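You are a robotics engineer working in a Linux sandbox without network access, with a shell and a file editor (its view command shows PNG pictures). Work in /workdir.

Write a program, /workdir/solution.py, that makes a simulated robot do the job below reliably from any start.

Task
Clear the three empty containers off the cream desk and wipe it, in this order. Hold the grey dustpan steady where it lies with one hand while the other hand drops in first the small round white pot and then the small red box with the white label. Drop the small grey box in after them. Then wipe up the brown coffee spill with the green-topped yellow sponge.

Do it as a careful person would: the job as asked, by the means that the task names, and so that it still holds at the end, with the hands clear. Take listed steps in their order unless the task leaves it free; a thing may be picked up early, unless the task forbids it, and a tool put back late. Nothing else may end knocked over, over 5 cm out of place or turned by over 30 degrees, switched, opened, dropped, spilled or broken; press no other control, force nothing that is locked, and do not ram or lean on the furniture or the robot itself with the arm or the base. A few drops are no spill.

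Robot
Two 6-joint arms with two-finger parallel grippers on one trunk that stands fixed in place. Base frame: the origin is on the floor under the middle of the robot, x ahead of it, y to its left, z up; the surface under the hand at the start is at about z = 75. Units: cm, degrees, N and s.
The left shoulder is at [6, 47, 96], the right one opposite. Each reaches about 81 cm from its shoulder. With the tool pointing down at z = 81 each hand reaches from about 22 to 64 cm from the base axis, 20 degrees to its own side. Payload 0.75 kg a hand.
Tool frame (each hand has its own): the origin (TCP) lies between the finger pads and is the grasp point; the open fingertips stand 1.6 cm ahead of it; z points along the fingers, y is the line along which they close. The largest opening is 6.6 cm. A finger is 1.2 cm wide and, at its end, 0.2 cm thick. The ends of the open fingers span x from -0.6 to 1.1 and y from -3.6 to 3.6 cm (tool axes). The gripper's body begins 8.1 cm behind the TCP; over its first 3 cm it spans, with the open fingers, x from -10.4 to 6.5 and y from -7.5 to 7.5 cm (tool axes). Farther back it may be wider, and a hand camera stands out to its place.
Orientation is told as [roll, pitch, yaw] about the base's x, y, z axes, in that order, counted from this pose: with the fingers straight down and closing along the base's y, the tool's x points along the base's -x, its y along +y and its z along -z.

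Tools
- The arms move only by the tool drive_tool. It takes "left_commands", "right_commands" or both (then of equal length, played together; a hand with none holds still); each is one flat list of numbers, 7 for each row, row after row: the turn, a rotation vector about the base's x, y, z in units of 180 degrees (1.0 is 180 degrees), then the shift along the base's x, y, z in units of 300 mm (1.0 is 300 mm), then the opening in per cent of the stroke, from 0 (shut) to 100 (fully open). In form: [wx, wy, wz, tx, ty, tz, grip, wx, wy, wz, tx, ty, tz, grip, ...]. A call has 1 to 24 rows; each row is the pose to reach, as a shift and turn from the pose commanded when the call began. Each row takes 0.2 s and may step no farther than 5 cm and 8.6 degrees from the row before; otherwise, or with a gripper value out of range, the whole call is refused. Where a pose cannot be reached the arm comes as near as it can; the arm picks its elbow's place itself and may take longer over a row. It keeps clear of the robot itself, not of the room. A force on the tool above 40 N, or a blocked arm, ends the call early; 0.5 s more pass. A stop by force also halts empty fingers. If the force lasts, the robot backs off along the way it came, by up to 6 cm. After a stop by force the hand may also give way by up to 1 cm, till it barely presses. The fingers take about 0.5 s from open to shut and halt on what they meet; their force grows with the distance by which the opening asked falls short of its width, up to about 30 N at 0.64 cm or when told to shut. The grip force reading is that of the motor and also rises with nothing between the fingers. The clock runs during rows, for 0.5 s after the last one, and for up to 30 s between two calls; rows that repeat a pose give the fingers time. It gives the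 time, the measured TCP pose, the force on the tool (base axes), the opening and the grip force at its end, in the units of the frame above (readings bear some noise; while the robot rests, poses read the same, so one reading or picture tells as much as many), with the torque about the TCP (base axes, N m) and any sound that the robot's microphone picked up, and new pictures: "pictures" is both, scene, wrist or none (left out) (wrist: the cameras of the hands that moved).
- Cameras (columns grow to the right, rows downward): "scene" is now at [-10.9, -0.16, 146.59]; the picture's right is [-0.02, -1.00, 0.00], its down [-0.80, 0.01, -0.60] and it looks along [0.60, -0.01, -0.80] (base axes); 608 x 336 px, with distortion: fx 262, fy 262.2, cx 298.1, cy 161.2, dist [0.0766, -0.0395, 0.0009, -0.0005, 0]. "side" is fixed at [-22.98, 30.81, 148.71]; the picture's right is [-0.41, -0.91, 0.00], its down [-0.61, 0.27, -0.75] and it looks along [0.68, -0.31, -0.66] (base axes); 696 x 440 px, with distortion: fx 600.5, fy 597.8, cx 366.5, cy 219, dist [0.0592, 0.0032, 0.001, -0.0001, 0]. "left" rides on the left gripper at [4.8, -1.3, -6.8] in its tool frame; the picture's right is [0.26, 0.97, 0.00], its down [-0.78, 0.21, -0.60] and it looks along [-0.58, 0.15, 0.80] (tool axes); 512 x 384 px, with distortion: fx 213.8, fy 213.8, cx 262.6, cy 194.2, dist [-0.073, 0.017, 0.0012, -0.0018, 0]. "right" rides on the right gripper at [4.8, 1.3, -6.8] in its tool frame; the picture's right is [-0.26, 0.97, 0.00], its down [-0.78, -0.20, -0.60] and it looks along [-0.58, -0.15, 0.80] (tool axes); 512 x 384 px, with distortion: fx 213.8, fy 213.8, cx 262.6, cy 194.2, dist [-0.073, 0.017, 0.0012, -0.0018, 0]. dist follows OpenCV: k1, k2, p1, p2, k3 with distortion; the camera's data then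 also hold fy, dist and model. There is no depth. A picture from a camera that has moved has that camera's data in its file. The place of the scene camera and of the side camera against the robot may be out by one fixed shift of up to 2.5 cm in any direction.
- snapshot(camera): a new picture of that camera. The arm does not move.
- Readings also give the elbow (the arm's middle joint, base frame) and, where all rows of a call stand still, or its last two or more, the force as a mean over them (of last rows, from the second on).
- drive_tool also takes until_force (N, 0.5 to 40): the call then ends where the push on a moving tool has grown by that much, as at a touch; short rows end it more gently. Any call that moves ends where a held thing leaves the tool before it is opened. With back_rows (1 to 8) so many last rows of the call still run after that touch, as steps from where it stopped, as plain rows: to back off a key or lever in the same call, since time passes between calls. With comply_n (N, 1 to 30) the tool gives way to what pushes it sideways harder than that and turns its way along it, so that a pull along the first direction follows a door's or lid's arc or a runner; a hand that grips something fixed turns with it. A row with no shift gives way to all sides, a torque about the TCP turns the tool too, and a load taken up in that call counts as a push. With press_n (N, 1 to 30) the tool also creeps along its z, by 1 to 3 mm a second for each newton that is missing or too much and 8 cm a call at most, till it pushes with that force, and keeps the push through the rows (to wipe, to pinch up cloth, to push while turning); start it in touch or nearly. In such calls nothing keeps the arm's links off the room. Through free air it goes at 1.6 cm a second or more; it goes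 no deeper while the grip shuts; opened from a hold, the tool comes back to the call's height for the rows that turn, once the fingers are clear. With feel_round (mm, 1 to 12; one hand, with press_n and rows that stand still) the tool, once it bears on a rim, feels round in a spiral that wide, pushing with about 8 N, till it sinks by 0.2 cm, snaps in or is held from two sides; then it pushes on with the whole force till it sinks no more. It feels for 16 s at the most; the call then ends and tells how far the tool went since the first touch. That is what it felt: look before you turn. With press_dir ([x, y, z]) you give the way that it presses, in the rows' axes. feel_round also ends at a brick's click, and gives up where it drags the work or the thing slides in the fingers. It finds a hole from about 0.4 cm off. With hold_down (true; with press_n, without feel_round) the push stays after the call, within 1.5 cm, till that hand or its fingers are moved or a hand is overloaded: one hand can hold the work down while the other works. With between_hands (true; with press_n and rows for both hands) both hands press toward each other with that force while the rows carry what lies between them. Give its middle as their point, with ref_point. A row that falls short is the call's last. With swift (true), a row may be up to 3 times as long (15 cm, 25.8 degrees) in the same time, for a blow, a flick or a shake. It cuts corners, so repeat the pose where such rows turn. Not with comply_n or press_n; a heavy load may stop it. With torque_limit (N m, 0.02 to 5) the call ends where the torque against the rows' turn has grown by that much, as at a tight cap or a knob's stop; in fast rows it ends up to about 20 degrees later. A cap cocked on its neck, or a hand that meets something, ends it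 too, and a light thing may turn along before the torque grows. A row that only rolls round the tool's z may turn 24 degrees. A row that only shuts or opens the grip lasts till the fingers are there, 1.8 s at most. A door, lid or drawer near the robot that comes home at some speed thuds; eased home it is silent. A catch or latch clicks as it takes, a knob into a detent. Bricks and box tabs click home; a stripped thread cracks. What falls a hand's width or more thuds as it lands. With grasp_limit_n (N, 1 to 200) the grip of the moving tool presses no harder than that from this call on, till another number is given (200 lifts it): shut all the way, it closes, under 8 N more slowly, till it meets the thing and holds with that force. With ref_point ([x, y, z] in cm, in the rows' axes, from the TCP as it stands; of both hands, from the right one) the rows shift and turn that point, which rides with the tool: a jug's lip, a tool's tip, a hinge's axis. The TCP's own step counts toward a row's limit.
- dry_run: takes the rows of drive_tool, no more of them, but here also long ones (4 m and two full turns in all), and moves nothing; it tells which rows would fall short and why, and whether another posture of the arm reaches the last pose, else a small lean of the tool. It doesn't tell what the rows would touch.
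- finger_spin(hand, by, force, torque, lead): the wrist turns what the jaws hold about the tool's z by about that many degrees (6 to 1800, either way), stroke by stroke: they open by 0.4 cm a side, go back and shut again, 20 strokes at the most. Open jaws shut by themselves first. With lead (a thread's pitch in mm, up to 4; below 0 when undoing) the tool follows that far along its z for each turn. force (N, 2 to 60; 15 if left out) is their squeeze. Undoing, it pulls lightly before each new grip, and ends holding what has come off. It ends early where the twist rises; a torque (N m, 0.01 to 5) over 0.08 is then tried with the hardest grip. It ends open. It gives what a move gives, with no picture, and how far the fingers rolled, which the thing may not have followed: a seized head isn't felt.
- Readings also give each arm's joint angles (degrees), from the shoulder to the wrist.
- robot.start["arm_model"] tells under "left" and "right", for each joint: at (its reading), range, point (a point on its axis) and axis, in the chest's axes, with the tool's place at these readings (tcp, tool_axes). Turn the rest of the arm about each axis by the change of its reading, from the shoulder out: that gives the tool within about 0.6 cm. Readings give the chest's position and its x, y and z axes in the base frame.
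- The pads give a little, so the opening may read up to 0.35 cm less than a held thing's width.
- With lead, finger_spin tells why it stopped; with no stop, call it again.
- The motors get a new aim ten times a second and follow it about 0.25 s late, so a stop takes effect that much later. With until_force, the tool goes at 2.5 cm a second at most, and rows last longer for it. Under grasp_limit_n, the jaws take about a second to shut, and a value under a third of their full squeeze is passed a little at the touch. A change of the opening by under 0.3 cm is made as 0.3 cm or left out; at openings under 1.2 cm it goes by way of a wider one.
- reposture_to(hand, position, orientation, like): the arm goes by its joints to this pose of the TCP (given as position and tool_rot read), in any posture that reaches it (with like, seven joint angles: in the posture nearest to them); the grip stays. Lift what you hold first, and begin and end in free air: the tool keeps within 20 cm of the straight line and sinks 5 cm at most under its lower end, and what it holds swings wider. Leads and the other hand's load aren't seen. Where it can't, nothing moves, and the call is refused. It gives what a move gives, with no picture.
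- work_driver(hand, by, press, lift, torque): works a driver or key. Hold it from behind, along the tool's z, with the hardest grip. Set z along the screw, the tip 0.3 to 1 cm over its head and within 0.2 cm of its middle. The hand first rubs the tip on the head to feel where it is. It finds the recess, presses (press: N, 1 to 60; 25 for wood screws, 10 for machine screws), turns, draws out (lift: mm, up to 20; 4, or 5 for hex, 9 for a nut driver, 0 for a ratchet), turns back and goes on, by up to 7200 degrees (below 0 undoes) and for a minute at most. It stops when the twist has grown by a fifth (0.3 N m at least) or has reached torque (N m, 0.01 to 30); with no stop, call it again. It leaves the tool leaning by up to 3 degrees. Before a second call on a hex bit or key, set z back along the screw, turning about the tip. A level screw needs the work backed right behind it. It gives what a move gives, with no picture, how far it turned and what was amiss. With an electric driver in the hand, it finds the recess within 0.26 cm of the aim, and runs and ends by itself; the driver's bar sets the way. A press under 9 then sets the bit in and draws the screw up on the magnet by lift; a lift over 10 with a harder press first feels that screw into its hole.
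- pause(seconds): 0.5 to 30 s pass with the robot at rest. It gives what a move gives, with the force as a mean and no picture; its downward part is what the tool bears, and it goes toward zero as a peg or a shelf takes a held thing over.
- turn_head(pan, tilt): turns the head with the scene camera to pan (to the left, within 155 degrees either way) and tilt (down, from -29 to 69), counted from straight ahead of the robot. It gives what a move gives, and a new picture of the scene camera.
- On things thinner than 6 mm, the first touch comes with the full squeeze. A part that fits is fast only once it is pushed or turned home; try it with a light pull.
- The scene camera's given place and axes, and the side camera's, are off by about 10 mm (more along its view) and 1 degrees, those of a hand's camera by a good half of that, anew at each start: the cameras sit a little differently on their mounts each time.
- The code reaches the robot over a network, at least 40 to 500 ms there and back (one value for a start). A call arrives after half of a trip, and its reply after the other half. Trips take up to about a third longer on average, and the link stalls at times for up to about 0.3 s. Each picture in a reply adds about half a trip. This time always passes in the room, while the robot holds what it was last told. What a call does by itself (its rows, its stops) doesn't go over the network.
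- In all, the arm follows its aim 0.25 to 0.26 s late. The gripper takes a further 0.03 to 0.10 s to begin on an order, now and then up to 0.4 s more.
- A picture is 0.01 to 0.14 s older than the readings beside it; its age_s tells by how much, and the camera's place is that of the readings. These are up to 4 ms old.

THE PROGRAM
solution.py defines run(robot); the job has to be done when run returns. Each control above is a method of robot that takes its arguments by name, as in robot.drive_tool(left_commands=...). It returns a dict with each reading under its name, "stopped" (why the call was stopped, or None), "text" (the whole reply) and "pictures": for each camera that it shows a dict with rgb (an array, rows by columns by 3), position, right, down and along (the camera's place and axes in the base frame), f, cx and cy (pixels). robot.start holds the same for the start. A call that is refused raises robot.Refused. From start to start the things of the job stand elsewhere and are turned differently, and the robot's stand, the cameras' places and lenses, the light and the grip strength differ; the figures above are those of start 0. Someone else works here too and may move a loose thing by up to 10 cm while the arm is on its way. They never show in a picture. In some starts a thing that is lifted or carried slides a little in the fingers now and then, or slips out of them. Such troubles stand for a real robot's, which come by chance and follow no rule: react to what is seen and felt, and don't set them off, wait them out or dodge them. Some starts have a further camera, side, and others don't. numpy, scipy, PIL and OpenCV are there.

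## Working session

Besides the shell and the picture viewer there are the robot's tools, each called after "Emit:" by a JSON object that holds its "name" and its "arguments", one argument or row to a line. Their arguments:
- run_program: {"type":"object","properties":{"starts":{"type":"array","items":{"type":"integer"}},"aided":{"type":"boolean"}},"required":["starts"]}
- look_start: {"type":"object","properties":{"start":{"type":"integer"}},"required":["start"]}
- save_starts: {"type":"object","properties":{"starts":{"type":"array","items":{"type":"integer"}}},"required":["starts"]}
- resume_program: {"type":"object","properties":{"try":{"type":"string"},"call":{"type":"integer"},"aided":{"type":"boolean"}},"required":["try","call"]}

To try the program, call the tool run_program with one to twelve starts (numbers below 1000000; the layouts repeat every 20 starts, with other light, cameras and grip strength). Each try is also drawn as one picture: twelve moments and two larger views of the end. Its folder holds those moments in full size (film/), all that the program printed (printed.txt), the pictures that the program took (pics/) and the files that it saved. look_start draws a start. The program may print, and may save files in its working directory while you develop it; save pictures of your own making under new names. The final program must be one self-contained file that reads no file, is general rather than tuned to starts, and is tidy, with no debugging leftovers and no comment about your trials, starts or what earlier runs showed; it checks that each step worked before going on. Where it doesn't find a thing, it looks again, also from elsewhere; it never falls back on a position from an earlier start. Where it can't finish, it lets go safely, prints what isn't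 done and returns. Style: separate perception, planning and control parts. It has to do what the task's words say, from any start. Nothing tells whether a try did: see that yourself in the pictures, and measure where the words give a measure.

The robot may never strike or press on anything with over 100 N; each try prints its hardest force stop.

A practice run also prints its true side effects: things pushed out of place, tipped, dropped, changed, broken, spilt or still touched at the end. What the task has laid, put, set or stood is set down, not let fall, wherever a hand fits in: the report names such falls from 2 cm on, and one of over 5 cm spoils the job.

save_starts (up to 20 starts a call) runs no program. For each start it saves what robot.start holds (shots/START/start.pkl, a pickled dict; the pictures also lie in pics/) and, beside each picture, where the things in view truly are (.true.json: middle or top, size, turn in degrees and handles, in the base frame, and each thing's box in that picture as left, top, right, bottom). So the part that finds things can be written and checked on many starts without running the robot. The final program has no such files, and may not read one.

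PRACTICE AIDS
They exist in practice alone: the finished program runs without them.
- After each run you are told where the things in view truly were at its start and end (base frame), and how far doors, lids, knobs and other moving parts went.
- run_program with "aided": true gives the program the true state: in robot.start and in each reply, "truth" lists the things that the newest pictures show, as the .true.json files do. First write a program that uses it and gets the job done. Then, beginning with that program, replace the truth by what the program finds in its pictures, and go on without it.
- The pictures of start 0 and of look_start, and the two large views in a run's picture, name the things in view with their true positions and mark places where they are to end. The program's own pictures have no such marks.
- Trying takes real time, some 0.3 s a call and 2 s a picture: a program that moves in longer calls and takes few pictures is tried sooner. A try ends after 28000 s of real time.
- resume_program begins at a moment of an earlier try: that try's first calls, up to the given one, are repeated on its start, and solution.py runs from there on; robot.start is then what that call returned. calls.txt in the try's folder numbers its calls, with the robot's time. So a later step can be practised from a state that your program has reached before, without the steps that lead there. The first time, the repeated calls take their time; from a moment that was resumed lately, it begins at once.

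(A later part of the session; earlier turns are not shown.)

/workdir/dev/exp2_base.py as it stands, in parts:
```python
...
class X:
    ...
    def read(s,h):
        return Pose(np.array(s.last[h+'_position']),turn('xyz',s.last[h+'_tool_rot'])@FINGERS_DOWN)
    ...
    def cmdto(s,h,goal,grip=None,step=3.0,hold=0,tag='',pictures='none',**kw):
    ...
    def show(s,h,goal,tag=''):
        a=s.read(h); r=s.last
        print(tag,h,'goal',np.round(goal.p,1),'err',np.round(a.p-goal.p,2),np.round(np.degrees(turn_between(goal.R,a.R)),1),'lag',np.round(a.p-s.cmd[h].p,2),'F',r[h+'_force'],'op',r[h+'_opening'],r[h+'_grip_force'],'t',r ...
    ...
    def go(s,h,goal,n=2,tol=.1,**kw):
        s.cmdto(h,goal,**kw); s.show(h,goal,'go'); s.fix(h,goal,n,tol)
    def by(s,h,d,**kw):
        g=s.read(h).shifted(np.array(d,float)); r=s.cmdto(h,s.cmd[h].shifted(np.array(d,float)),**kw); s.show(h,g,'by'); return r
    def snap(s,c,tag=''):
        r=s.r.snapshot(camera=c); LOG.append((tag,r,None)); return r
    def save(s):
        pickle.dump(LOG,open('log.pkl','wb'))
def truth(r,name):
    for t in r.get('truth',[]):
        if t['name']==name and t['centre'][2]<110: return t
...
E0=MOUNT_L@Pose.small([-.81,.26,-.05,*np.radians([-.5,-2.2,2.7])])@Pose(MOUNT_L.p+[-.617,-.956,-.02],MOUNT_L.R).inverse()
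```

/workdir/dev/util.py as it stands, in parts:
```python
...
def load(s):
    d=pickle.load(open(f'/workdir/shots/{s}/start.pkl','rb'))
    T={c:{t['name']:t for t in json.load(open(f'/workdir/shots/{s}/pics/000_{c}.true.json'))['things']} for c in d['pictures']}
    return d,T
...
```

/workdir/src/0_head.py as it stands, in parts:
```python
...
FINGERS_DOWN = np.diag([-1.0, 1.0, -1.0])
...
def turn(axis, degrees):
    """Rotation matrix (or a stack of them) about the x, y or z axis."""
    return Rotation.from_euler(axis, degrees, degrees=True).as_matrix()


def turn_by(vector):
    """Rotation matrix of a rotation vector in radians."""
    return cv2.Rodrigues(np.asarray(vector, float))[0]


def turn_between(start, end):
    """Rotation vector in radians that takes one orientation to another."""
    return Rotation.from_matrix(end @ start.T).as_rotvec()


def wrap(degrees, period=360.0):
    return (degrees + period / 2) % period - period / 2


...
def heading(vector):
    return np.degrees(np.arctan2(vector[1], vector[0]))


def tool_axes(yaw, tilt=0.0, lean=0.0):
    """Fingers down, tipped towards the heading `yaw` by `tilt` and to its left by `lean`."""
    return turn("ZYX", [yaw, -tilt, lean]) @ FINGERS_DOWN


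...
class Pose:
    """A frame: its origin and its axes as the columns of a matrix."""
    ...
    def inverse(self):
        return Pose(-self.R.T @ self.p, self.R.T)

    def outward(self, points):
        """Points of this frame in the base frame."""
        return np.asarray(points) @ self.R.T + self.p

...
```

View /workdir/view/a.png

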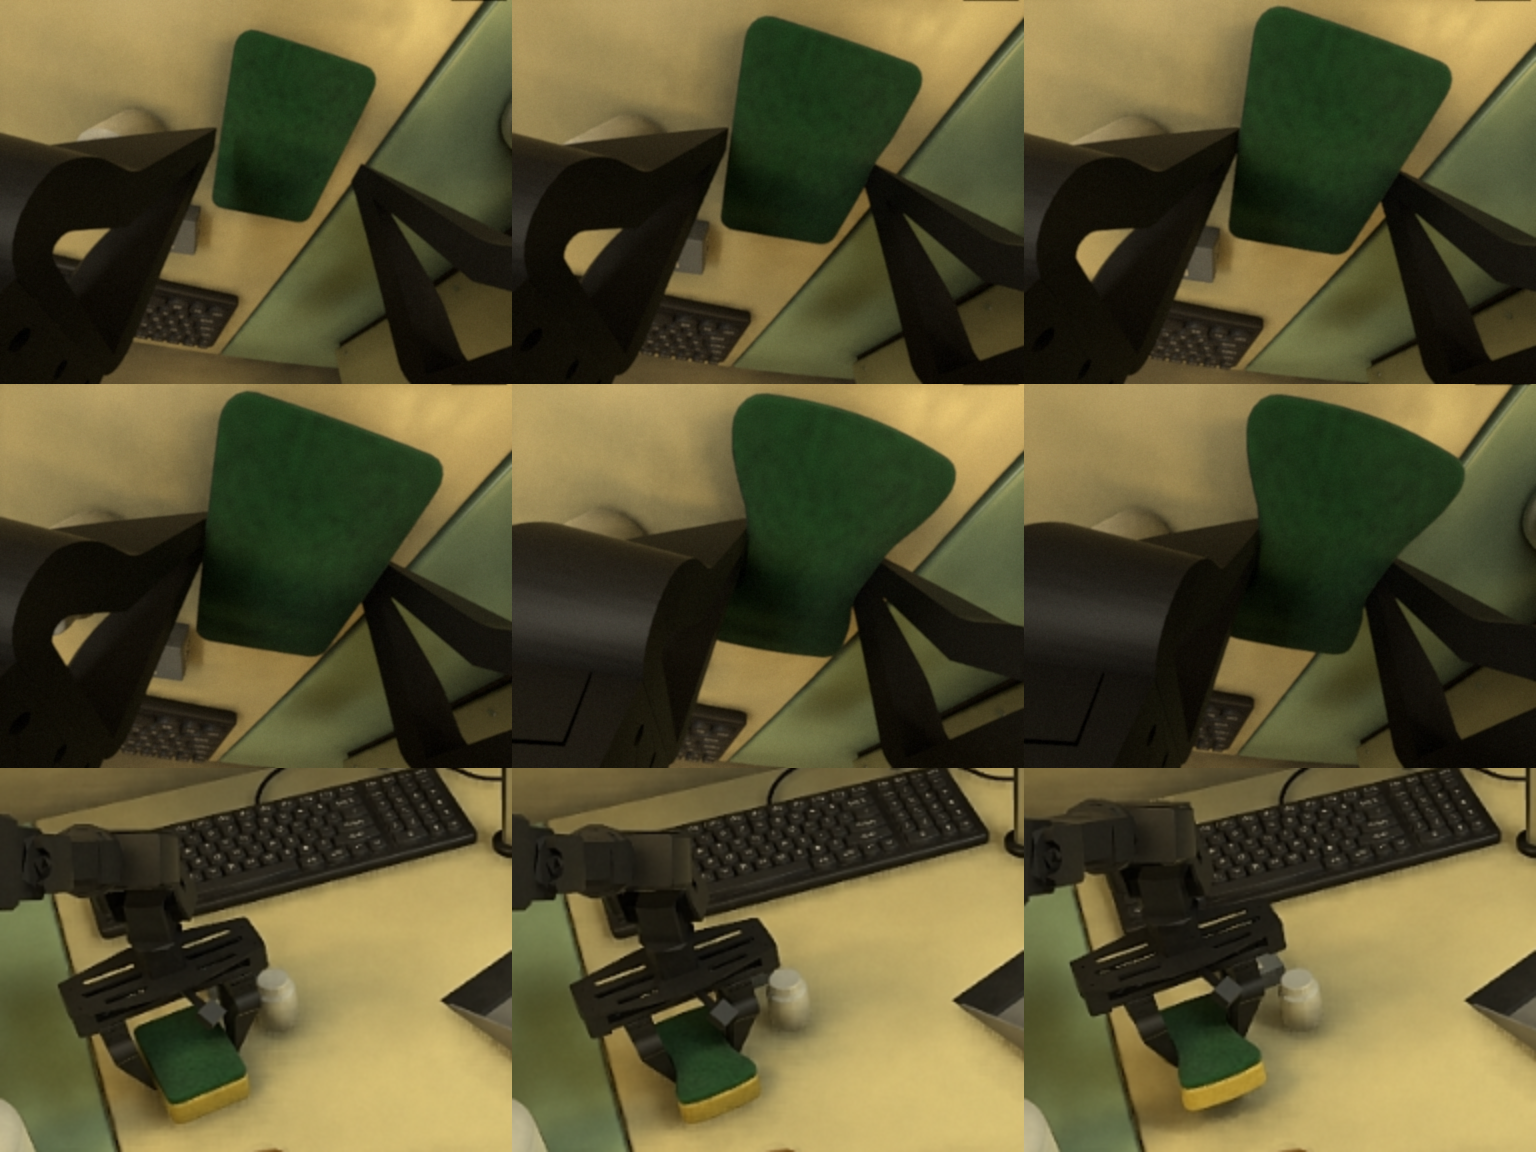

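```bash
cd /workdir && cat > dev/t_lag.py <<'EOF'
import pickle,sys
exec(open('/workdir/src/0_head.py').read())
L=pickle.load(open(sys.argv[1],'rb')); st=L[0][1]
def chain(h):
    m=st['arm_model'][h]; idx=[0,1,3,4,5,6]
    P=np.array(m['point'])[idx]+st['chest position'];A=np.array(m['axis'])[idx];A/=np.linalg.norm(A,axis=1)[:,None];q0=np.array(m['at'])[idx]
    T0=Pose(np.array(m['tcp'])+st['chest position'],Rotation.from_matrix(np.array(m['tool_axes']).T).as_matrix())
    def fk(q):
        T=Pose(np.zeros(3),np.eye(3));ax=[];pt=[]
        for p,a,d in zip(P,A,np.radians(q-q0)):
            ax.append(T.R@a);pt.append(T.outward(p))
            R=turn_by(a*d);T=T@Pose(p-R@p,R)
        T=T@T0; ax=np.array(ax)
        return T,np.c_[np.cross(ax,T.p-np.array(pt)),ax].T
    return fk
fks={h:chain(h) for h in('left','right')}
prev=None
for tag,r,c in L[1:]:
    if c is None or c[0]!='left': continue
    fk=fks['left']; q=np.array(r['left_joint angles'])[[0,1,3,4,5,6]]
    T,J=fk(q); a=Pose(np.array(r['left_position']),turn('xyz',r['left_tool_rot'])@FINGERS_DOWN)
    lag=np.degrees(np.linalg.solve(J,np.r_[c[1]-a.p,turn_between(a.R,c[2])]))
    tau=J.T@np.r_[np.array(r['left_force'])/100,r['left_torque']]
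    qc=q+lag
    if prev is not None: print(f'{tag:4s} fkerr {np.linalg.norm(T.p-a.p):.2f} dcmd',' '.join(f'{v:6.1f}' for v in qc-prev),'| lag',' '.join(f'{v:5.2f}' for v in lag),'| tau',' '.join(f'{v:5.2f}' for v in tau))
    prev=qc
EOF
python dev/t_lag.py runs/003_start0/log.pkl
```

```text
rnd  fkerr 0.04 dcmd    3.7   13.6   13.5    8.9  -41.3  -69.7 | lag  0.39  0.63 -1.09 -1.00 -0.21  0.62 | tau  0.12 -0.13  2.47 -0.21  2.11 -0.06
p1   fkerr 0.06 dcmd   -0.0   -0.0    0.2    0.1   -0.1   -0.0 | lag  0.38  0.41 -0.93 -1.12 -0.20  0.68 | tau  0.58  0.01  3.17 -0.12  2.58 -0.05
p3   fkerr 0.03 dcmd   -0.0   -0.1    0.0    0.0   -0.0   -0.0 | lag  0.37  0.33 -0.80 -1.11 -0.25  0.67 | tau  0.36 -0.06  2.20 -0.11  1.84 -0.05
rnd  fkerr 0.05 dcmd   -4.4   -6.6   -1.9  -11.3    4.3   38.0 | lag  0.01 -1.99 -1.23 -0.70  0.87  0.85 | tau  0.31  4.41  2.59  0.15  0.06 -0.01
p1   fkerr 0.05 dcmd   -0.1   -0.0    0.0   -0.1    0.0    0.0 | lag  0.05 -1.94 -0.99 -0.70  0.68  0.89 | tau  0.19  4.32  2.35  0.16 -0.09  0.02
p3   fkerr 0.05 dcmd    0.0    0.0   -0.1    0.0   -0.1    0.0 | lag  0.06 -1.81 -0.86 -0.69  0.62  0.90 | tau  0.06  3.09  1.17  0.08 -0.49 -0.00
rnd  fkerr 0.05 dcmd    5.7   16.4  -32.1    8.4   20.9  -31.5 | lag  0.40  0.41 -1.25 -0.63  0.36 -0.01 | tau  0.27  3.16  6.64 -0.29  5.17  0.02
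p1   fkerr 0.06 dcmd    0.1    0.1   -0.2   -0.0    0.1   -0.0 | lag  0.37  0.24 -0.82 -0.75  0.04  0.14 | tau  0.52  3.03  6.44 -0.20  5.05  0.01
p3   fkerr 0.04 dcmd   -0.0   -0.0    0.0   -0.0   -0.0    0.1 | lag  0.34  0.13 -0.61 -0.76 -0.08  0.21 | tau  0.50  2.72  4.95 -0.15  3.66  0.02
rnd  fkerr 0.04 dcmd   -0.3  -32.5   59.2   -5.0  -21.7   18.4 | lag  0.04 -1.47  0.10 -0.72 -0.27  0.94 | tau -0.03 -0.22 -4.84  0.09 -2.78 -0.01
p1   fkerr 0.02 dcmd    0.0   -0.0    0.1    0.0   -0.2    0.0 | lag  0.05 -1.39 -0.11 -0.71 -0.23  0.95 | tau  0.04 -0.47 -5.00  0.13 -2.78  0.01
p3   fkerr 0.02 dcmd    0.0    0.0   -0.1   -0.0    0.1   -0.1 | lag  0.08 -1.26 -0.27 -0.72 -0.10  0.89 | tau -0.01  0.27 -3.68  0.04 -2.26 -0.03
rnd  fkerr 0.05 dcmd   15.3   11.2  -19.1   -8.8    6.3   43.1 | lag  0.37  0.91 -1.56 -0.28  0.59  0.52 | tau -0.64  1.90  5.59  0.16  3.03  0.02
p1   fkerr 0.06 dcmd   -0.0    0.0   -0.1    0.1    0.1   -0.1 | lag  0.26  0.84 -1.38 -0.11  0.49  0.34 | tau -1.33  0.67  4.74 -0.14  2.91  0.01
p3   fkerr 0.05 dcmd   -0.0   -0.1    0.1   -0.0   -0.1   -0.0 | lag  0.24  0.77 -1.21 -0.11  0.39  0.34 | tau -0.65  1.09  3.75  0.02  2.07  0.01
rnd  fkerr 0.05 dcmd  -18.4  -14.0   14.7    2.9   -2.8  -16.8 | lag -0.18 -1.58  0.07 -0.09  0.16  0.24 | tau  0.47 -0.43 -5.11 -0.01 -2.99  0.01
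p1   fkerr 0.04 dcmd   -0.1   -0.0    0.1    0.1   -0.2   -0.1 | lag -0.10 -1.52  0.03 -0.12  0.04  0.25 | tau  0.63  0.20 -4.30 -0.01 -2.73 -0.04
p3   fkerr 0.02 dcmd    0.1    0.1   -0.1   -0.1    0.2    0.1 | lag -0.04 -1.36 -0.16 -0.20  0.21  0.34 | tau  0.75  0.23 -3.49  0.12 -2.24 -0.01
rnd  fkerr 0.07 dcmd    4.2   26.5  -25.3   -0.3    1.7    6.8 | lag  0.37  0.75 -1.65  0.04  1.12  0.48 | tau -0.68  2.09  5.76 -0.10  3.34 -0.08
fix  fkerr 0.06 dcmd    0.4    0.7   -1.7    0.1    1.1    0.5 | lag  0.25  0.61 -1.54  0.11  1.11  0.03 | tau -1.10  2.10  6.01 -0.11  3.59 -0.01
fix  fkerr 0.03 dcmd   -0.1   -0.1    0.2   -0.0   -0.1   -0.4 | lag  0.15  0.42 -1.28  0.10  0.81  0.04 | tau -0.37  2.11  6.08  0.07  3.65  0.04
fix  fkerr 0.05 dcmd   -0.1   -0.2    0.3    0.1   -0.3    0.0 | lag  0.05  0.19 -0.89  0.09  0.41  0.07 | tau -0.18  2.36  6.25  0.11  3.68  0.01
rnd  fkerr 0.06 dcmd    4.5  -13.5    7.9   -0.3   10.1   18.8 | lag -0.08 -1.86 -0.19  0.27  0.60 -0.06 | tau -0.05 -0.19 -5.35 -0.18 -4.28 -0.01
fix  fkerr 0.04 dcmd   -0.1   -1.6   -0.5    0.2    0.7   -0.0 | lag -0.19 -1.70 -0.84  0.47  0.69 -0.29 | tau -0.39  2.50  0.39 -0.18 -1.17 -0.02
fix  fkerr 0.04 dcmd   -0.1    0.1   -0.5    0.3    0.1   -0.2 | lag -0.32 -1.60 -1.13  0.66  0.60 -0.51 | tau -0.20  3.73  2.40 -0.04  0.03  0.00
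fix  fkerr 0.02 dcmd   -0.1    0.0   -0.2    0.2   -0.3   -0.2 | lag -0.33 -1.47 -0.76  0.47  0.35 -0.42 | tau  0.05  3.46  2.99  0.09  0.42  0.01
rnd  fkerr 0.04 dcmd   -3.6   11.5   -9.5    4.6   -2.7  -46.7 | lag -0.09  0.35 -1.12 -0.28  0.33 -0.13 | tau  0.60  1.97  5.99  0.11  3.80 -0.00
fix  fkerr 0.04 dcmd   -0.2    0.5   -1.4   -0.2    0.5   -0.1 | lag  0.05  0.46 -1.27 -0.62  0.53  0.08 | tau  0.55  2.10  6.14  0.14  3.84  0.00
fix  fkerr 0.02 dcmd    0.2   -0.0    0.1   -0.4    0.1    0.3 | lag  0.23  0.45 -1.22 -0.67  0.66  0.42 | tau -0.30  0.22  3.26 -0.03  2.67  0.00
fix  fkerr 0.08 dcmd    0.2   -0.1    0.1   -0.1   -0.0    0.3 | lag  0.36  0.38 -1.06 -0.69  0.64  0.61 | tau -0.62  1.24  4.77 -0.20  3.16  0.00
rnd  fkerr 0.04 dcmd   -5.5    5.9   -9.0    7.8   -3.9  -25.4 | lag -0.03  0.33 -1.14 -0.45 -0.22  0.23 | tau  0.81  2.08  6.07 -0.14  4.72 -0.02
fix  fkerr 0.05 dcmd   -0.0    0.3   -1.2   -0.5   -0.2    0.2 | lag  0.06  0.34 -1.45 -0.96  0.24  0.54 | tau  0.71  1.99  5.96  0.01  4.68  0.02
fix  fkerr 0.03 dcmd    0.1    0.0   -0.3   -0.4    0.5    0.2 | lag  0.13  0.17 -0.95 -1.07  0.25  0.77 | tau  0.81  0.59  3.26  0.14  2.65 -0.01
fix  fkerr 0.05 dcmd    0.1   -0.2    0.6   -0.3   -0.0    0.4 | lag  0.24 -0.02 -0.75 -1.02  0.54  0.84 | tau -0.27 -2.19 -2.41  0.05 -1.22  0.03
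rnd  fkerr 0.03 dcmd    2.3    3.8  -12.5   -3.4   18.1    1.8 | lag  0.34  0.53 -1.69 -0.96  1.04  0.32 | tau  0.39  3.06  6.71 -0.00  5.15 -0.02
fix  fkerr 0.06 dcmd    0.4    0.5   -1.7   -1.1    1.1    0.3 | lag  0.46  0.33 -1.52 -0.92  0.74  0.29 | tau  0.11  3.17  6.61 -0.01  5.12 -0.03
fix  fkerr 0.07 dcmd    0.1   -0.1    0.2    0.2   -0.4    0.0 | lag  0.42 -0.11 -0.49 -0.73  0.00  0.11 | tau  0.09  3.57  7.16 -0.01  5.46  0.01
fix  fkerr 0.04 dcmd   -0.0   -0.4    1.0    0.2   -0.6   -0.2 | lag  0.37 -0.54 -0.21 -0.55 -0.02  0.16 | tau  0.36 -3.30 -4.30  0.12 -2.51  0.01
rnd  fkerr 0.06 dcmd    7.2  -19.9   35.9   -1.8  -10.3   19.7 | lag  0.32 -1.55 -0.29 -0.60  0.05  0.44 | tau -0.17 -0.37 -5.07 -0.01 -3.42 -0.05
fix  fkerr 0.03 dcmd    0.3   -1.4   -0.5   -0.7    0.1    0.5 | lag  0.19 -1.33 -1.19 -0.50  0.40  0.11 | tau -0.08  1.86 -1.76  0.01 -1.92 -0.04
fix  fkerr 0.03 dcmd   -0.2    0.2   -0.8    0.2    0.3   -0.4 | lag  0.03 -1.14 -1.50 -0.29  0.69  0.14 | tau  0.25  3.37  2.70  0.09  0.31  0.02
fix  fkerr 0.08 dcmd   -0.1    0.1   -0.4    0.2    0.3    0.1 | lag -0.07 -0.91 -1.27 -0.12  0.71  0.13 | tau  0.54  3.11  3.26  0.14  0.67 -0.03
rnd  fkerr 0.06 dcmd   -0.2   14.1   -6.1   -2.1  -10.5   25.0 | lag  0.02  0.58 -1.62 -0.25  0.52  0.42 | tau  0.01  1.30  5.48  0.15  4.01  0.00
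fix  fkerr 0.03 dcmd   -0.1    0.6   -1.6   -0.1    0.4    0.4 | lag  0.07  0.82 -1.93 -0.28  1.06  0.40 | tau -0.00  1.15  5.29  0.14  3.71 -0.01
fix  fkerr 0.06 dcmd    0.0    0.3   -0.5   -0.1    0.6    0.0 | lag  0.08  0.63 -1.62 -0.05  1.10  0.03 | tau -0.21  1.74  5.61  0.12  3.48  0.03
fix  fkerr 0.03 dcmd    0.1   -0.2    0.3    0.2    0.1   -0.4 | lag  0.06  0.36 -1.21  0.13  1.02 -0.33 | tau -0.15 -1.18 -0.27 -0.13  0.27 -0.05
rnd  fkerr 0.05 dcmd   -4.7    7.6  -30.1    2.4   25.7  -20.5 | lag -0.11 -0.02 -0.68 -0.40  0.51 -0.26 | tau  0.18  3.44  6.93 -0.03  5.46 -0.01
fix  fkerr 0.08 dcmd   -0.0   -0.1   -0.5   -0.4    0.4   -0.3 | lag -0.03 -0.22 -0.72 -0.50  0.43 -0.33 | tau  0.49  3.78  6.61  0.26  4.95  0.00
fix  fkerr 0.06 dcmd   -0.0   -0.1   -0.2   -0.1   -0.0   -0.1 | lag  0.04 -0.34 -0.32 -0.61  0.23  0.09 | tau  0.61  3.94  6.87  0.20  5.19  0.02
fix  fkerr 0.06 dcmd    0.1   -0.2    0.5   -0.1   -0.2    0.4 | lag  0.12 -0.54 -0.18 -0.42  0.09  0.24 | tau  0.12 -3.34 -4.39  0.13 -2.72 -0.05
z    fkerr 0.02 dcmd    0.0   -0.3    2.5   -0.0   -2.2    0.0 | lag  0.14 -0.81 -0.22 -0.43 -0.00  0.27 | tau -0.41 -2.80 -4.63 -0.07 -3.18 -0.04
z    fkerr 0.02 dcmd    0.0   -0.1    2.0   -0.0   -2.0    0.0 | lag  0.15 -0.89 -0.47 -0.43  0.13  0.30 | tau -0.05 -2.79 -4.99  0.07 -3.47 -0.01
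z    fkerr 0.04 dcmd   -0.0    0.1    1.7    0.0   -1.8    0.0 | lag  0.14 -0.77 -0.08 -0.43 -0.08  0.30 | tau  0.09 -3.19 -4.49  0.08 -2.68 -0.02
z    fkerr 0.01 dcmd    0.0    0.1    1.8   -0.0   -1.9    0.0 | lag  0.14 -0.71 -0.45 -0.43  0.13  0.32 | tau -0.32 -2.13 -3.54 -0.01 -2.21  0.00
z    fkerr 0.02 dcmd    0.0   -0.2   -1.6   -0.0    1.8    0.0 | lag  0.16 -0.91 -1.53 -0.43  0.91  0.23 | tau -0.74  3.98  4.22 -0.22  1.85 -0.05
z    fkerr 0.04 dcmd   -0.0    0.1   -2.0    0.0    2.0   -0.0 | lag  0.13 -0.83 -1.71 -0.43  1.01  0.18 | tau -1.05  3.63  4.28 -0.31  2.20 -0.01
z    fkerr 0.05 dcmd   -0.0    0.1   -2.1    0.0    1.9   -0.0 | lag  0.12 -0.74 -1.43 -0.43  0.74  0.16 | tau -0.37  3.73  4.66  0.01  2.62 -0.01
z    fkerr 0.06 dcmd    0.1    0.2   -2.2    0.0    2.1   -0.0 | lag  0.11 -0.59 -1.50 -0.43  0.86  0.14 | tau -0.24  3.57  4.84 -0.06  3.00 -0.04
     fkerr 0.07 dcmd  -22.1  -16.0   39.8    0.9  -20.9   32.8 | lag -0.02 -1.82 -0.37  0.18  0.32  0.42 | tau  0.28 -0.35 -5.71  0.10 -3.85 -0.06
     fkerr 0.03 dcmd    0.1    6.8    5.1    0.0  -11.9   -0.2 | lag  0.03  0.66 -0.23  0.21  0.08 -0.20 | tau  0.27 -2.98 -2.51  0.00 -0.38 -0.07
     fkerr 0.05 dcmd    0.0    0.7   -0.3    0.2    0.2   -0.2 | lag  0.06  0.68 -0.59  0.45  0.43 -0.42 | tau -0.05 -2.36 -1.54 -0.01  0.06 -0.02
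     fkerr 0.06 dcmd    0.0    0.0   -0.4    0.3    0.4   -0.2 | lag  0.06  0.48 -1.03  0.26  0.72 -0.23 | tau -0.18 -0.59  1.06 -0.12  1.08  0.01
     fkerr 0.08 dcmd    0.0   -0.2   -0.4   -0.2    0.2    0.2 | lag  0.07  0.25 -1.36  0.01  0.84  0.20 | tau  0.16  1.40  3.71 -0.03  1.87 -0.02
     fkerr 0.05 dcmd   -0.1    1.6   -0.3   -0.1   -1.2   -0.0 | lag  0.02  0.80 -1.43 -0.05  0.28  0.17 | tau -0.06  1.39  5.41 -0.12  3.65 -0.01
     fkerr 0.07 dcmd   -0.1    1.7    0.0   -0.0   -1.7   -0.2 | lag -0.05  0.79 -1.31 -0.06  0.53  0.10 | tau  0.63 -1.04  1.99  0.15  2.10 -0.02
     fkerr 0.06 dcmd   -0.2    1.0    0.7    0.1   -1.6   -0.1 | lag -0.13  0.78 -0.85  0.01  0.53 -0.01 | tau  0.00 -2.82 -2.46 -0.02 -0.40  0.02
     fkerr 0.05 dcmd    0.1    0.6    1.1   -0.0   -1.7    0.0 | lag -0.07  0.66 -0.64 -0.09  0.49  0.11 | tau  0.21 -2.97 -2.30 -0.00 -0.27 -0.02
     fkerr 0.07 dcmd    0.0    0.1    0.0    0.0    0.0    0.0 | lag -0.04  0.61 -0.74  0.12  0.53 -0.29 | tau -0.06 -2.16 -0.64  0.07  0.51  0.01
     fkerr 0.07 dcmd   -0.0   -5.6   -1.0   -0.0    6.4    0.1 | lag -0.09 -1.86 -1.38  0.18  1.06 -0.33 | tau  0.18  3.97  2.32  0.14 -0.18  0.00
```

```bash
cd /workdir && cat > dev/e3.py <<'EOF'
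def spongepose(r):
    t=truth(r,'sponge'); c=np.array(t['corners'])[:,:2]; e=max([c[1]-c[0],c[2]-c[1]],key=np.linalg.norm)
    return np.array(t['centre']),wrap(heading(e),180)
def run(robot):
    x=X(robot)
    try:
        x.cmdto('right',Pose(np.array([30,-30,108.]),tool_axes(30)))
        x.cmdto('left',Pose(np.array([44,22,100.]),tool_axes(0)))
        Ei=E0.inverse()
        T=lambda p,R:Pose(np.array(p,float),R)@Ei
        def down(c,R,zs):
            for z in zs:
                g=T([c[0],c[1],z],R); a=x.read('left')
                x.cmdto('left',Pose(x.cmd['left'].p+g.p-a.p,turn_by(turn_between(a.R,g.R))@x.cmd['left'].R),step=1); x.show('left',g,'down')
        for off in (0.35,-0.55,0):
            r=x.snap('side','pre'); c,yaw=spongepose(r); print('sponge',c,yaw,'off',off); R=tool_axes(yaw); c=c+R[:,1]*off
            x.go('left',T([c[0],c[1],85],R),n=0,grip=100)
            down(c,R,(82.5,81.3,80.3,79.5,78.7,77.9)); r=x.snap('left','down'); print(truth(r,'sponge'))
            x.by('left',[0,0,0],grip=55,hold=3); r=x.snap('left','grip'); print(truth(r,'sponge'))
            x.by('left',[0,0,6],step=1.5); r=x.snap('side','lift'); print(truth(r,'sponge'))
            if off:
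                down(c,R,(79,78)); x.by('left',[0,0,0],grip=100,hold=3);x.by('left',[0,0,8],step=1.5)
        R=tool_axes(0)
        x.go('left',T([44,26.7,83],R),n=0); down([44,26.7],R,(80,78.8,78))
        x.by('left',[0,0,0],hold=4,press_n=4); 
        for d in (-12,12,-12,12):
            r=x.by('left',[d,0,0],step=1.2,press_n=4); print(r['text'].split('right_position')[0][-200:] if d<0 else ''); r=x.snap('side','wipe'); print(truth(r,'sponge'))
        x.by('left',[0,0,8],step=1.5); x.snap('side','end'); x.snap('left','end')
    finally:
        x.save()
EOF
cat src/0_head.py dev/exp2_base.py dev/e3.py > solution.py
```

```text
(no output)
```

Emit:
{"name": "run_program", "arguments": {
  "starts": [0],
  "aided": true
}}

```text
start 0: the program ran to its end; ended at 66 s after 65 calls; force stops 2, the hardest at 46 N; side effects: sponge tipped; sponge was laid on the spill, not wiped over it; picture: runs/004_start0/film.png
truly, at the start (base frame, cm): dustpan middle [38.1, -11.5, 78.2], turned 22.0 degrees; tablet pot middle [52.7, 19.8, 77.5], turned 110.0 degrees; spare parts box middle [29.8, 15.0, 75.9], turned -107.0 degrees; washer box middle [59.7, 22.6, 76.0], turned -170.0 degrees; sponge middle [49.3, 28.0, 76.6]; alcohol spray bottle trigger middle [39.7, 40.5, 94.5], turned to -0.0 degrees (shut 0.0, open 20.0); degasser power switch middle [35.0, 54.9, 104.9], turned to -7.0 degrees (shut -7.0, open 7.0); short stack detector power switch middle [35.0, 54.0, 91.8], turned to -7.0 degrees (shut -7.0, open 7.0); alcohol spray bottle middle [40.2, 43.5, 87.0], turned 80.0 degrees; short stack detector zero key middle [35.3, 58.0, 93.6], slid to -0.0 (shut 0.0, open 0.3); short stack detector lamp key middle [35.3, 58.0, 91.4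], slid to -0.0 (shut 0.0, open 0.3); short stack pump power switch middle [35.0, 54.0, 78.2], turned to -7.0 degrees (shut -7.0, open 7.0); short stack pump test key middle [35.3, 58.0, 80.0], slid to -0.0 (shut 0.0, open 0.3); spare leak tray middle [59.1, 63.0, 110.9], turned -129.0 degrees; short stack pump run key middle [35.3, 58.0, 77.8], slid to -0.0 (shut 0.0, open 0.3); desk drawer middle [45.3, 5.5, 61.0], slid to 0.0 (shut 0.0, open 30.0)
truly, at the end (base frame, cm): dustpan middle [38.1, -11.5, 78.2], turned 22.0 degrees; tablet pot middle [52.7, 19.8, 77.5], turned 110.0 degrees; spare parts box middle [29.8, 15.0, 75.9], turned -107.0 degrees; washer box middle [59.7, 22.6, 76.0], turned -170.0 degrees; sponge middle [48.9, 28.8, 78.3]; alcohol spray bottle trigger middle [39.7, 40.5, 94.5], turned to -0.0 degrees (shut 0.0, open 20.0); alcohol spray bottle middle [40.2, 43.5, 87.0], turned 80.0 degrees; short stack pump power switch middle [35.0, 54.0, 78.2], turned to -7.0 degrees (shut -7.0, open 7.0); computer power key middle [50.9, -39.5, 85.0], slid to -0.0 (shut 0.0, open 0.3); short stack pump test key middle [35.3, 58.0, 80.0], slid to -0.0 (shut 0.0, open 0.3); degasser power switch middle [35.0, 54.9, 104.9], turned to -7.0 degrees (shut -7.0, open 7.0); desk drawer middle [45.3, 5.5, 61.0], slid to 0.0 (shut 0.0, open 30.0); computer middle [71.0, -35.5, 92.6], turned -90.0 degrees
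truly, parts that move: alcohol spray bottle trigger turns from 0 (shut) to 20 (open) degrees: -0 at the start, -0 to -0 on the way, -0 at the end; degasser power switch turns from -7 (shut) to 7 (open) degrees: -7 at the start, -7 to -7 on the way, -7 at the end; short stack detector power switch turns from -7 (shut) to 7 (open) degrees: -7 at the start, -7 to -7 on the way, -7 at the end; short stack detector zero key slides from 0 (shut) to 3 (open) mm: -0 at the start, -0 to -0 on the way, -0 at the end; short stack detector lamp key slides from 0 (shut) to 3 (open) mm: -0 at the start, -0 to -0 on the way, -0 at the end; short stack pump power switch turns from -7 (shut) to 7 (open) degrees: -7 at the start, -7 to -7 on the way, -7 at the end; short stack pump test key slides from 0 (shut) to 3 (open) mm: -0 at the start, -0 to -0 on the way, -0 at the end; short stack pump run key slides from 0 (shut) to 3 (open) mm: -0 at the start, -0 to -0 on the way, -0 at the end
[-0.8 -1.4 -0.2] lag [-0.12  0.13  0.35] F [-1.9, 1.0, 5.1] op 3.68 0.2 t 51.4
down left goal [44.  26.7 78.6] err [-0.14 -0.06  0.08] [-0.2 -0.1 -0.2] lag [-0.27  0.07  0.43] F [-0.4, -0.5, 5.4] op 3.68 0.1 t 52.7
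down left goal [44.  26.7 77.8] err [-0.14  0.1  -0.08] [ 0.2  0.1 -0.2] lag [-0.41  0.16  0.35] F [-6.2, 2.9, 5.3] op 3.68 0.1 t 53.5
by left goal [43.9 26.8 77.7] err [ 0.03  0.03 -1.12] [0.2 0.  0.3] lag [-0.38  0.19 -0.77] F [-6.1, 2.3, 5.2] op 3.68 0.0 t 55.1
by left goal [31.9 26.9 76.6] err [ 1.47 -0.19  0.05] [-0.8 -1.8 -0.5] lag [ 1.09  0.   -0.72] F [18.0, -5.1, 8.7] op 3.68 0.4 t 57.8
1]
left_force: [18.0, -5.1, 8.7]
left_torque: [0.49, 0.3, -0.2]
left_opening: 3.68
left_grip_force: 0.4
left_joint angles: [36.8, 22.4, 0.0, 123.6, -0.7, 32.8, 40.4]
left_elbow: [19.6, 36.92, 121.51]

{'name': 'sponge', 'centre': [48.9, 28.8, 78.3], 'corners': [[53.8, 29.6, 80.1], [52.3, 32.4, 76.4], [44.1, 27.9, 76.3], [45.6, 25.2, 80.2]], 'top_z': 81.5}
STOPPED stopped in row 4 (left hand): the force on the tool passed its limit at 40 N (the readings are from after the stop); the commanded pose is now the measured one
by left goal [45.4 26.7 76.6] err [-11.74  -0.18  -0.04] [ 0.8  2.  -0.7] lag [0. 0. 0.] F [7.9, -4.7, 4.7] op 3.65 0.2 t 59.2

{'name': 'sponge', 'centre': [48.9, 28.8, 78.3], 'corners': [[53.8, 29.6, 80.1], [52.3, 32.4, 76.4], [44.1, 27.9, 76.3], [45.6, 25.2, 80.2]], 'top_z': 81.5}
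by left goal [21.7 26.5 76.6] err [ 1.59  0.03 -0.47] [ 0.1 -0.4 -0. ] lag [ 1.59  0.03 -0.47] F [5.3, -5.4, 0.6] op 3.68 0.0 t 61.8
 138.3, 0.1, 26.2, 52.1]
left_elbow: [15.0, 36.3, 123.19]
left hand out of reach, approached as far as the arm can: row 9 (row 9: the arm would meet the robot's body; short by 0.2 cm and 0.0 degrees)

{'name': 'sponge', 'centre': [48.9, 28.8, 78.3], 'corners': [[53.8, 29.6, 80.1], [52.3, 32.4, 76.4], [44.1, 27.9, 76.3], [45.6, 25.2, 80.2]], 'top_z': 81.5}
STOPPED stopped in row 5 (left hand): the force on the tool passed its limit at 46 N (the readings are from after the stop); the commanded pose is now the measured one
by left goal [35.2 26.5 76.1] err [-9.95 -0.08 -0.07] [0.5 2.  0.2] lag [0. 0. 0.] F [-25.9, 9.0, 26.1] op 3.71 0.9 t 63.5

{'name': 'sponge', 'centre': [48.9, 28.8, 78.3], 'corners': [[53.8, 29.6, 80.1], [52.3, 32.4, 76.4], [44.1, 27.9, 76.3], [45.6, 25.2, 80.2]], 'top_z': 81.5}
by left goal [25.3 26.4 84.1] err [-0.37  0.22 -0.71] [ 0.4 -0.1 -0. ] lag [-0.37  0.22 -0.71] F [-0.3, 1.0, -11.8] op 3.68 0.0 t 65.5
```

```bash
cd /workdir && cut -c1-190 runs/004_start0/printed.txt | head -52; python -c "
import pickle,cv2,numpy as np
L=pickle.load(open('runs/004_start0/log.pkl','rb'))
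ims=[r['pictures']['left']['rgb'][:,:,::-1] for t,r,_ in L[1:] if 'left' in r['pictures']]
sd=[cv2.resize(r['pictures']['side']['rgb'][150:342,110:366,::-1],(512,384)) for t,r,_ in L[1:] if 'side' in r['pictures']]
print(len(ims),len(sd))
sel=[ims[0],ims[1],sd[1],ims[2],ims[3],sd[3],ims[4],sd[4],sd[-1]]
cv2.imwrite('view/a.png',np.vstack([np.hstack(sel[i:i+3]) for i in (0,3,6)]))
"
```

```text
sponge [49.3 28.  76.6] 7.0457691248674905 off 0.35
go left goal [49.3 28.4 84.8] err [-0.2   0.05  0.39] [ 0.1 -0.3 -0.2] lag [-0.2   0.05  0.39] F [2.0, -0.9, 4.7] op 6.61 0.1 t 6.4
down left goal [49.3 28.4 82.3] err [ 0.06  0.01 -0.12] [-0.1 -0.   0.3] lag [-0.15  0.07  0.28] F [2.2, -1.8, 5.5] op 6.61 0.1 t 7.7
down left goal [49.3 28.4 81.1] err [0.01 0.08 0.03] [-0.  -0.1  0.2] lag [-0.14  0.15  0.31] F [3.0, -0.7, 5.4] op 6.61 0.0 t 8.7
down left goal [49.3 28.4 80.1] err [-0.02  0.01  0.03] [ 0.  -0.2  0.1] lag [-0.16  0.17  0.34] F [3.4, -0.9, 5.2] op 6.61 0.1 t 9.7
down left goal [49.3 28.4 79.3] err [-0.11 -0.13  0.07] [-0.3  0.1  0.1] lag [-0.28  0.04  0.42] F [-0.6, -0.7, 5.6] op 6.61 0.0 t 10.5
down left goal [49.3 28.4 78.5] err [ 0.04 -0.17  0.18] [-0.3 -0.1 -0.4] lag [-0.24 -0.13  0.6 ] F [1.8, -1.7, 7.5] op 6.61 0.1 t 11.4
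down left goal [49.3 28.4 77.7] err [ 0.02 -0.11  0.08] [-0.1  0.1 -0. ] lag [-0.22 -0.23  0.69] F [-4.5, 1.3, 8.3] op 6.61 0.1 t 12.2
{'name': 'sponge', 'centre': [49.4, 27.8, 77.0], 'corners': [[54.0, 25.0, 77.7], [53.6, 31.4, 76.6], [44.5, 30.5, 76.5], [45.5, 24.1, 77.7]], 'top_z': 79.3}
by left goal [49.3 28.3 77.8] err [ 0.04  0.06 -0.17] [ 0.3 -0.2 -0. ] lag [-0.18 -0.17  0.52] F [-3.4, -0.6, 6.0] op 3.74 7.1 t 14.0
{'name': 'sponge', 'centre': [49.4, 28.1, 77.4], 'corners': [[53.7, 25.0, 77.4], [53.7, 31.7, 77.8], [44.9, 30.9, 77.6], [45.8, 24.3, 77.3]], 'top_z': 80.3}
by left goal [49.4 28.4 83.6] err [-0.86  0.5  -2.41] [1.2 2.7 0.1] lag [-1.04  0.33 -1.89] F [-0.5, 1.0, -8.6] op 3.65 3.9 t 15.5
{'name': 'sponge', 'centre': [48.6, 28.6, 79.7], 'corners': [[53.2, 26.1, 78.1], [52.8, 32.1, 80.9], [44.1, 31.1, 81.3], [44.6, 25.1, 78.6]], 'top_z': 83.3}
down left goal [49.3 28.4 78.8] err [ 0.84 -0.3   2.21] [-0.8 -2.1 -0. ] lag [-0.2   0.03  0.32] F [0.1, -0.1, 4.6] op 3.65 3.3 t 17.0
down left goal [49.3 28.4 77.8] err [0.27 0.   0.54] [-0.3 -1.   0.1] lag [0.06 0.04 0.86] F [0.0, 0.6, 8.7] op 3.68 3.8 t 18.5
by left goal [49.6 28.4 78.3] err [-0.29  0.03 -0.67] [0.  0.8 0.1] lag [-0.23  0.07  0.19] F [-1.6, -0.2, 3.6] op 6.58 0.0 t 20.1
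by left goal [49.3 28.4 85.7] err [-0.7   0.37 -2.17] [ 1.1  2.3 -0.1] lag [-0.93  0.44 -1.98] F [-1.4, 0.6, -8.7] op 6.58 0.2 t 21.9
sponge [48.9 29.6 78.3] 8.042894233505308 off -0.55
go left goal [49.  29.1 84.8] err [-0.7   0.16 -1.45] [ 0.8  1.6 -0.1] lag [-0.7   0.16 -1.45] F [17.6, -6.7, -3.9] op 6.58 0.1 t 22.9
down left goal [49.  29.1 82.3] err [0.18 0.01 1.01] [-0.4 -0.8 -0. ] lag [-0.52  0.16 -0.43] F [3.6, -1.2, 1.5] op 6.58 0.1 t 23.9
down left goal [49.  29.1 81.1] err [0.27 0.03 0.72] [-0.4 -1.2  0.3] lag [-0.26  0.19  0.29] F [-2.3, 1.0, 3.4] op 6.58 0.0 t 25.2
down left goal [49.  29.1 80.1] err [-0.06  0.1   0.01] [0.  0.1 0.1] lag [-0.32  0.28  0.3 ] F [-2.3, 0.9, 4.8] op 6.58 0.1 t 26.2
down left goal [49.  29.1 79.3] err [-0.12 -0.02 -0.14] [ 0.1  0.3 -0. ] lag [-0.44  0.26  0.17] F [-3.6, 2.7, 4.8] op 6.58 0.0 t 27.1
down left goal [49.  29.1 78.5] err [ 0.01 -0.08 -0.01] [ 0.   0.1 -0. ] lag [-0.43  0.17  0.16] F [-6.6, 2.4, 5.2] op 6.58 0.1 t 27.9
down left goal [49.  29.1 77.7] err [ 0.22 -0.15  0.16] [-0.1 -0.5 -0. ] lag [-0.21  0.02  0.33] F [3.1, -0.9, 5.0] op 6.58 0.1 t 28.9
{'name': 'sponge', 'centre': [48.9, 29.6, 78.3], 'corners': [[53.8, 28.8, 80.1], [53.3, 31.8, 76.4], [44.1, 30.5, 76.3], [44.5, 27.4, 80.2]], 'top_z': 81.5}
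by left goal [49.2 29.  77.8] err [ 0.01 -0.02 -0.11] [-0.1 -0.  -0.1] lag [-0.2  -0.    0.22] F [0.4, -0.5, 6.0] op 3.68 0.0 t 30.7
{'name': 'sponge', 'centre': [49.0, 29.0, 78.3], 'corners': [[53.9, 28.2, 80.1], [53.4, 31.3, 76.4], [44.2, 29.9, 76.3], [44.6, 26.8, 80.2]], 'top_z': 81.5}
by left goal [49.2 28.9 83.7] err [-0.74  0.32 -2.23] [ 0.9  2.2 -0. ] lag [-0.94  0.32 -2.01] F [-1.8, 0.6, -9.6] op 3.68 0.1 t 32.3
{'name': 'sponge', 'centre': [49.0, 29.1, 78.3], 'corners': [[53.9, 28.3, 80.1], [53.4, 31.3, 76.4], [44.2, 29.9, 76.3], [44.6, 26.9, 80.2]], 'top_z': 81.5}
down left goal [49.  29.1 78.8] err [ 0.73 -0.32  2.29] [-1.  -2.3  0.1] lag [-0.22 -0.01  0.28] F [2.0, -0.5, 5.1] op 3.68 0.0 t 33.9
down left goal [49.  29.1 77.8] err [-0.03  0.09  0.14] [ 0.2 -0.1 -0.1] lag [-0.25  0.08  0.42] F [0.2, -0.4, 5.1] op 3.68 0.1 t 35.3
by left goal [49.  29.2 77.9] err [-0.1  -0.02 -0.23] [-0.2  0.3  0. ] lag [-0.35  0.06  0.19] F [2.3, -1.5, 5.1] op 6.58 0.1 t 37.0
by left goal [48.9 29.2 85.7] err [-0.46  0.32 -2.03] [0.8 2.1 0.1] lag [-0.81  0.38 -1.84] F [-1.3, 0.1, -8.2] op 6.58 0.0 t 38.8
sponge [49.1 29.  78.3] 7.4314079711725185 off 0
go left goal [49.1 29.  84.8] err [-0.53  0.37 -1.18] [0.7 1.5 0.3] lag [-0.53  0.37 -1.18] F [14.3, -5.4, -3.4] op 6.58 0.1 t 39.8
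down left goal [49.1 29.  82.3] err [ 0.16 -0.06  0.9 ] [-0.4 -1.2 -0.2] lag [-0.36  0.31 -0.27] F [7.9, -1.8, 2.5] op 6.58 0.0 t 40.8
down left goal [49.1 29.  81.1] err [ 0.16 -0.13  0.6 ] [-0.3 -1.  -0.2] lag [-0.2   0.18  0.33] F [4.1, -0.4, 6.0] op 6.58 0.0 t 42.0
down left goal [49.1 29.  80.1] err [-0.04 -0.1   0.1 ] [ 0.1 -0.   0.2] lag [-0.23  0.08  0.43] F [2.4, -2.2, 5.9] op 6.58 0.0 t 43.1
down left goal [49.1 29.  79.3] err [-0.04 -0.04  0.04] [-0.2  0.2  0.1] lag [-0.27  0.05  0.48] F [3.3, -1.6, 5.7] op 6.58 0.1 t 43.9
down left goal [49.1 29.  78.5] err [-0.04  0.03  0.05] [-0.1  0.4  0.1] lag [-0.3   0.08  0.53] F [0.3, -1.9, 5.6] op 6.58 0.1 t 44.7
down left goal [49.1 29.  77.7] err [ 0.11  0.11 -0.14] [ 0.1 -0.1 -0. ] lag [-0.19  0.19  0.4 ] F [0.8, 0.3, 5.5] op 6.58 0.0 t 45.5
{'name': 'sponge', 'centre': [49.1, 29.0, 78.3], 'corners': [[54.0, 28.1, 80.1], [53.5, 31.1, 76.4], [44.3, 29.9, 76.3], [44.7, 26.8, 80.2]], 'top_z': 81.5}
by left goal [49.2 29.2 77.6] err [ 0.    0.05 -0.16] [ 0.2 -0.3 -0. ] lag [-0.19  0.24  0.24] F [3.6, -0.7, 4.2] op 3.68 0.1 t 47.4
{'name': 'sponge', 'centre': [49.1, 29.0, 78.3], 'corners': [[54.0, 28.1, 80.1], [53.5, 31.1, 76.4], [44.3, 29.9, 76.3], [44.7, 26.8, 80.2]], 'top_z': 81.5}
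by left goal [49.2 29.2 83.4] err [-0.62  0.06 -2.03] [0.9 2.  0.1] lag [-0.81  0.3  -1.79] F [-1.3, 0.9, -8.9] op 3.68 0.1 t 49.0
{'name': 'sponge', 'centre': [48.9, 29.2, 78.3], 'corners': [[53.7, 28.0, 80.1], [53.4, 31.0, 76.4], [44.2, 30.3, 76.3], [44.4, 27.3, 80.2]], 'top_z': 81.5}
go left goal [44.  26.7 82.8] err [-0.47  0.39 -1.07] [0.7 1.2 0.3] lag [-0.47  0.39 -1.07] F [14.8, -8.2, -5.9] op 3.68 0.0 t 50.1
down left goal [44.  26.7 79.8] err [ 0.35 -0.25  1.41] [-0.8 -1.4 -0.2] lag [-0.12  0.13  0.35] F [-1.9, 1.0, 5.1] op 3.68 0.2 t 51.4
down left goal [44.  26.7 78.6] err [-0.14 -0.06  0.08] [-0.2 -0.1 -0.2] lag [-0.27  0.07  0.43] F [-0.4, -0.5, 5.4] op 3.68 0.1 t 52.7
down left goal [44.  26.7 77.8] err [-0.14  0.1  -0.08] [ 0.2  0.1 -0.2] lag [-0.41  0.16  0.35] F [-6.2, 2.9, 5.3] op 3.68 0.1 t 53.5
by left goal [43.9 26.8 77.7] err [ 0.03  0.03 -1.12] [0.2 0.  0.3] lag [-0.38  0.19 -0.77] F [-6.1, 2.3, 5.2] op 3.68 0.0 t 55.1
7 11
```

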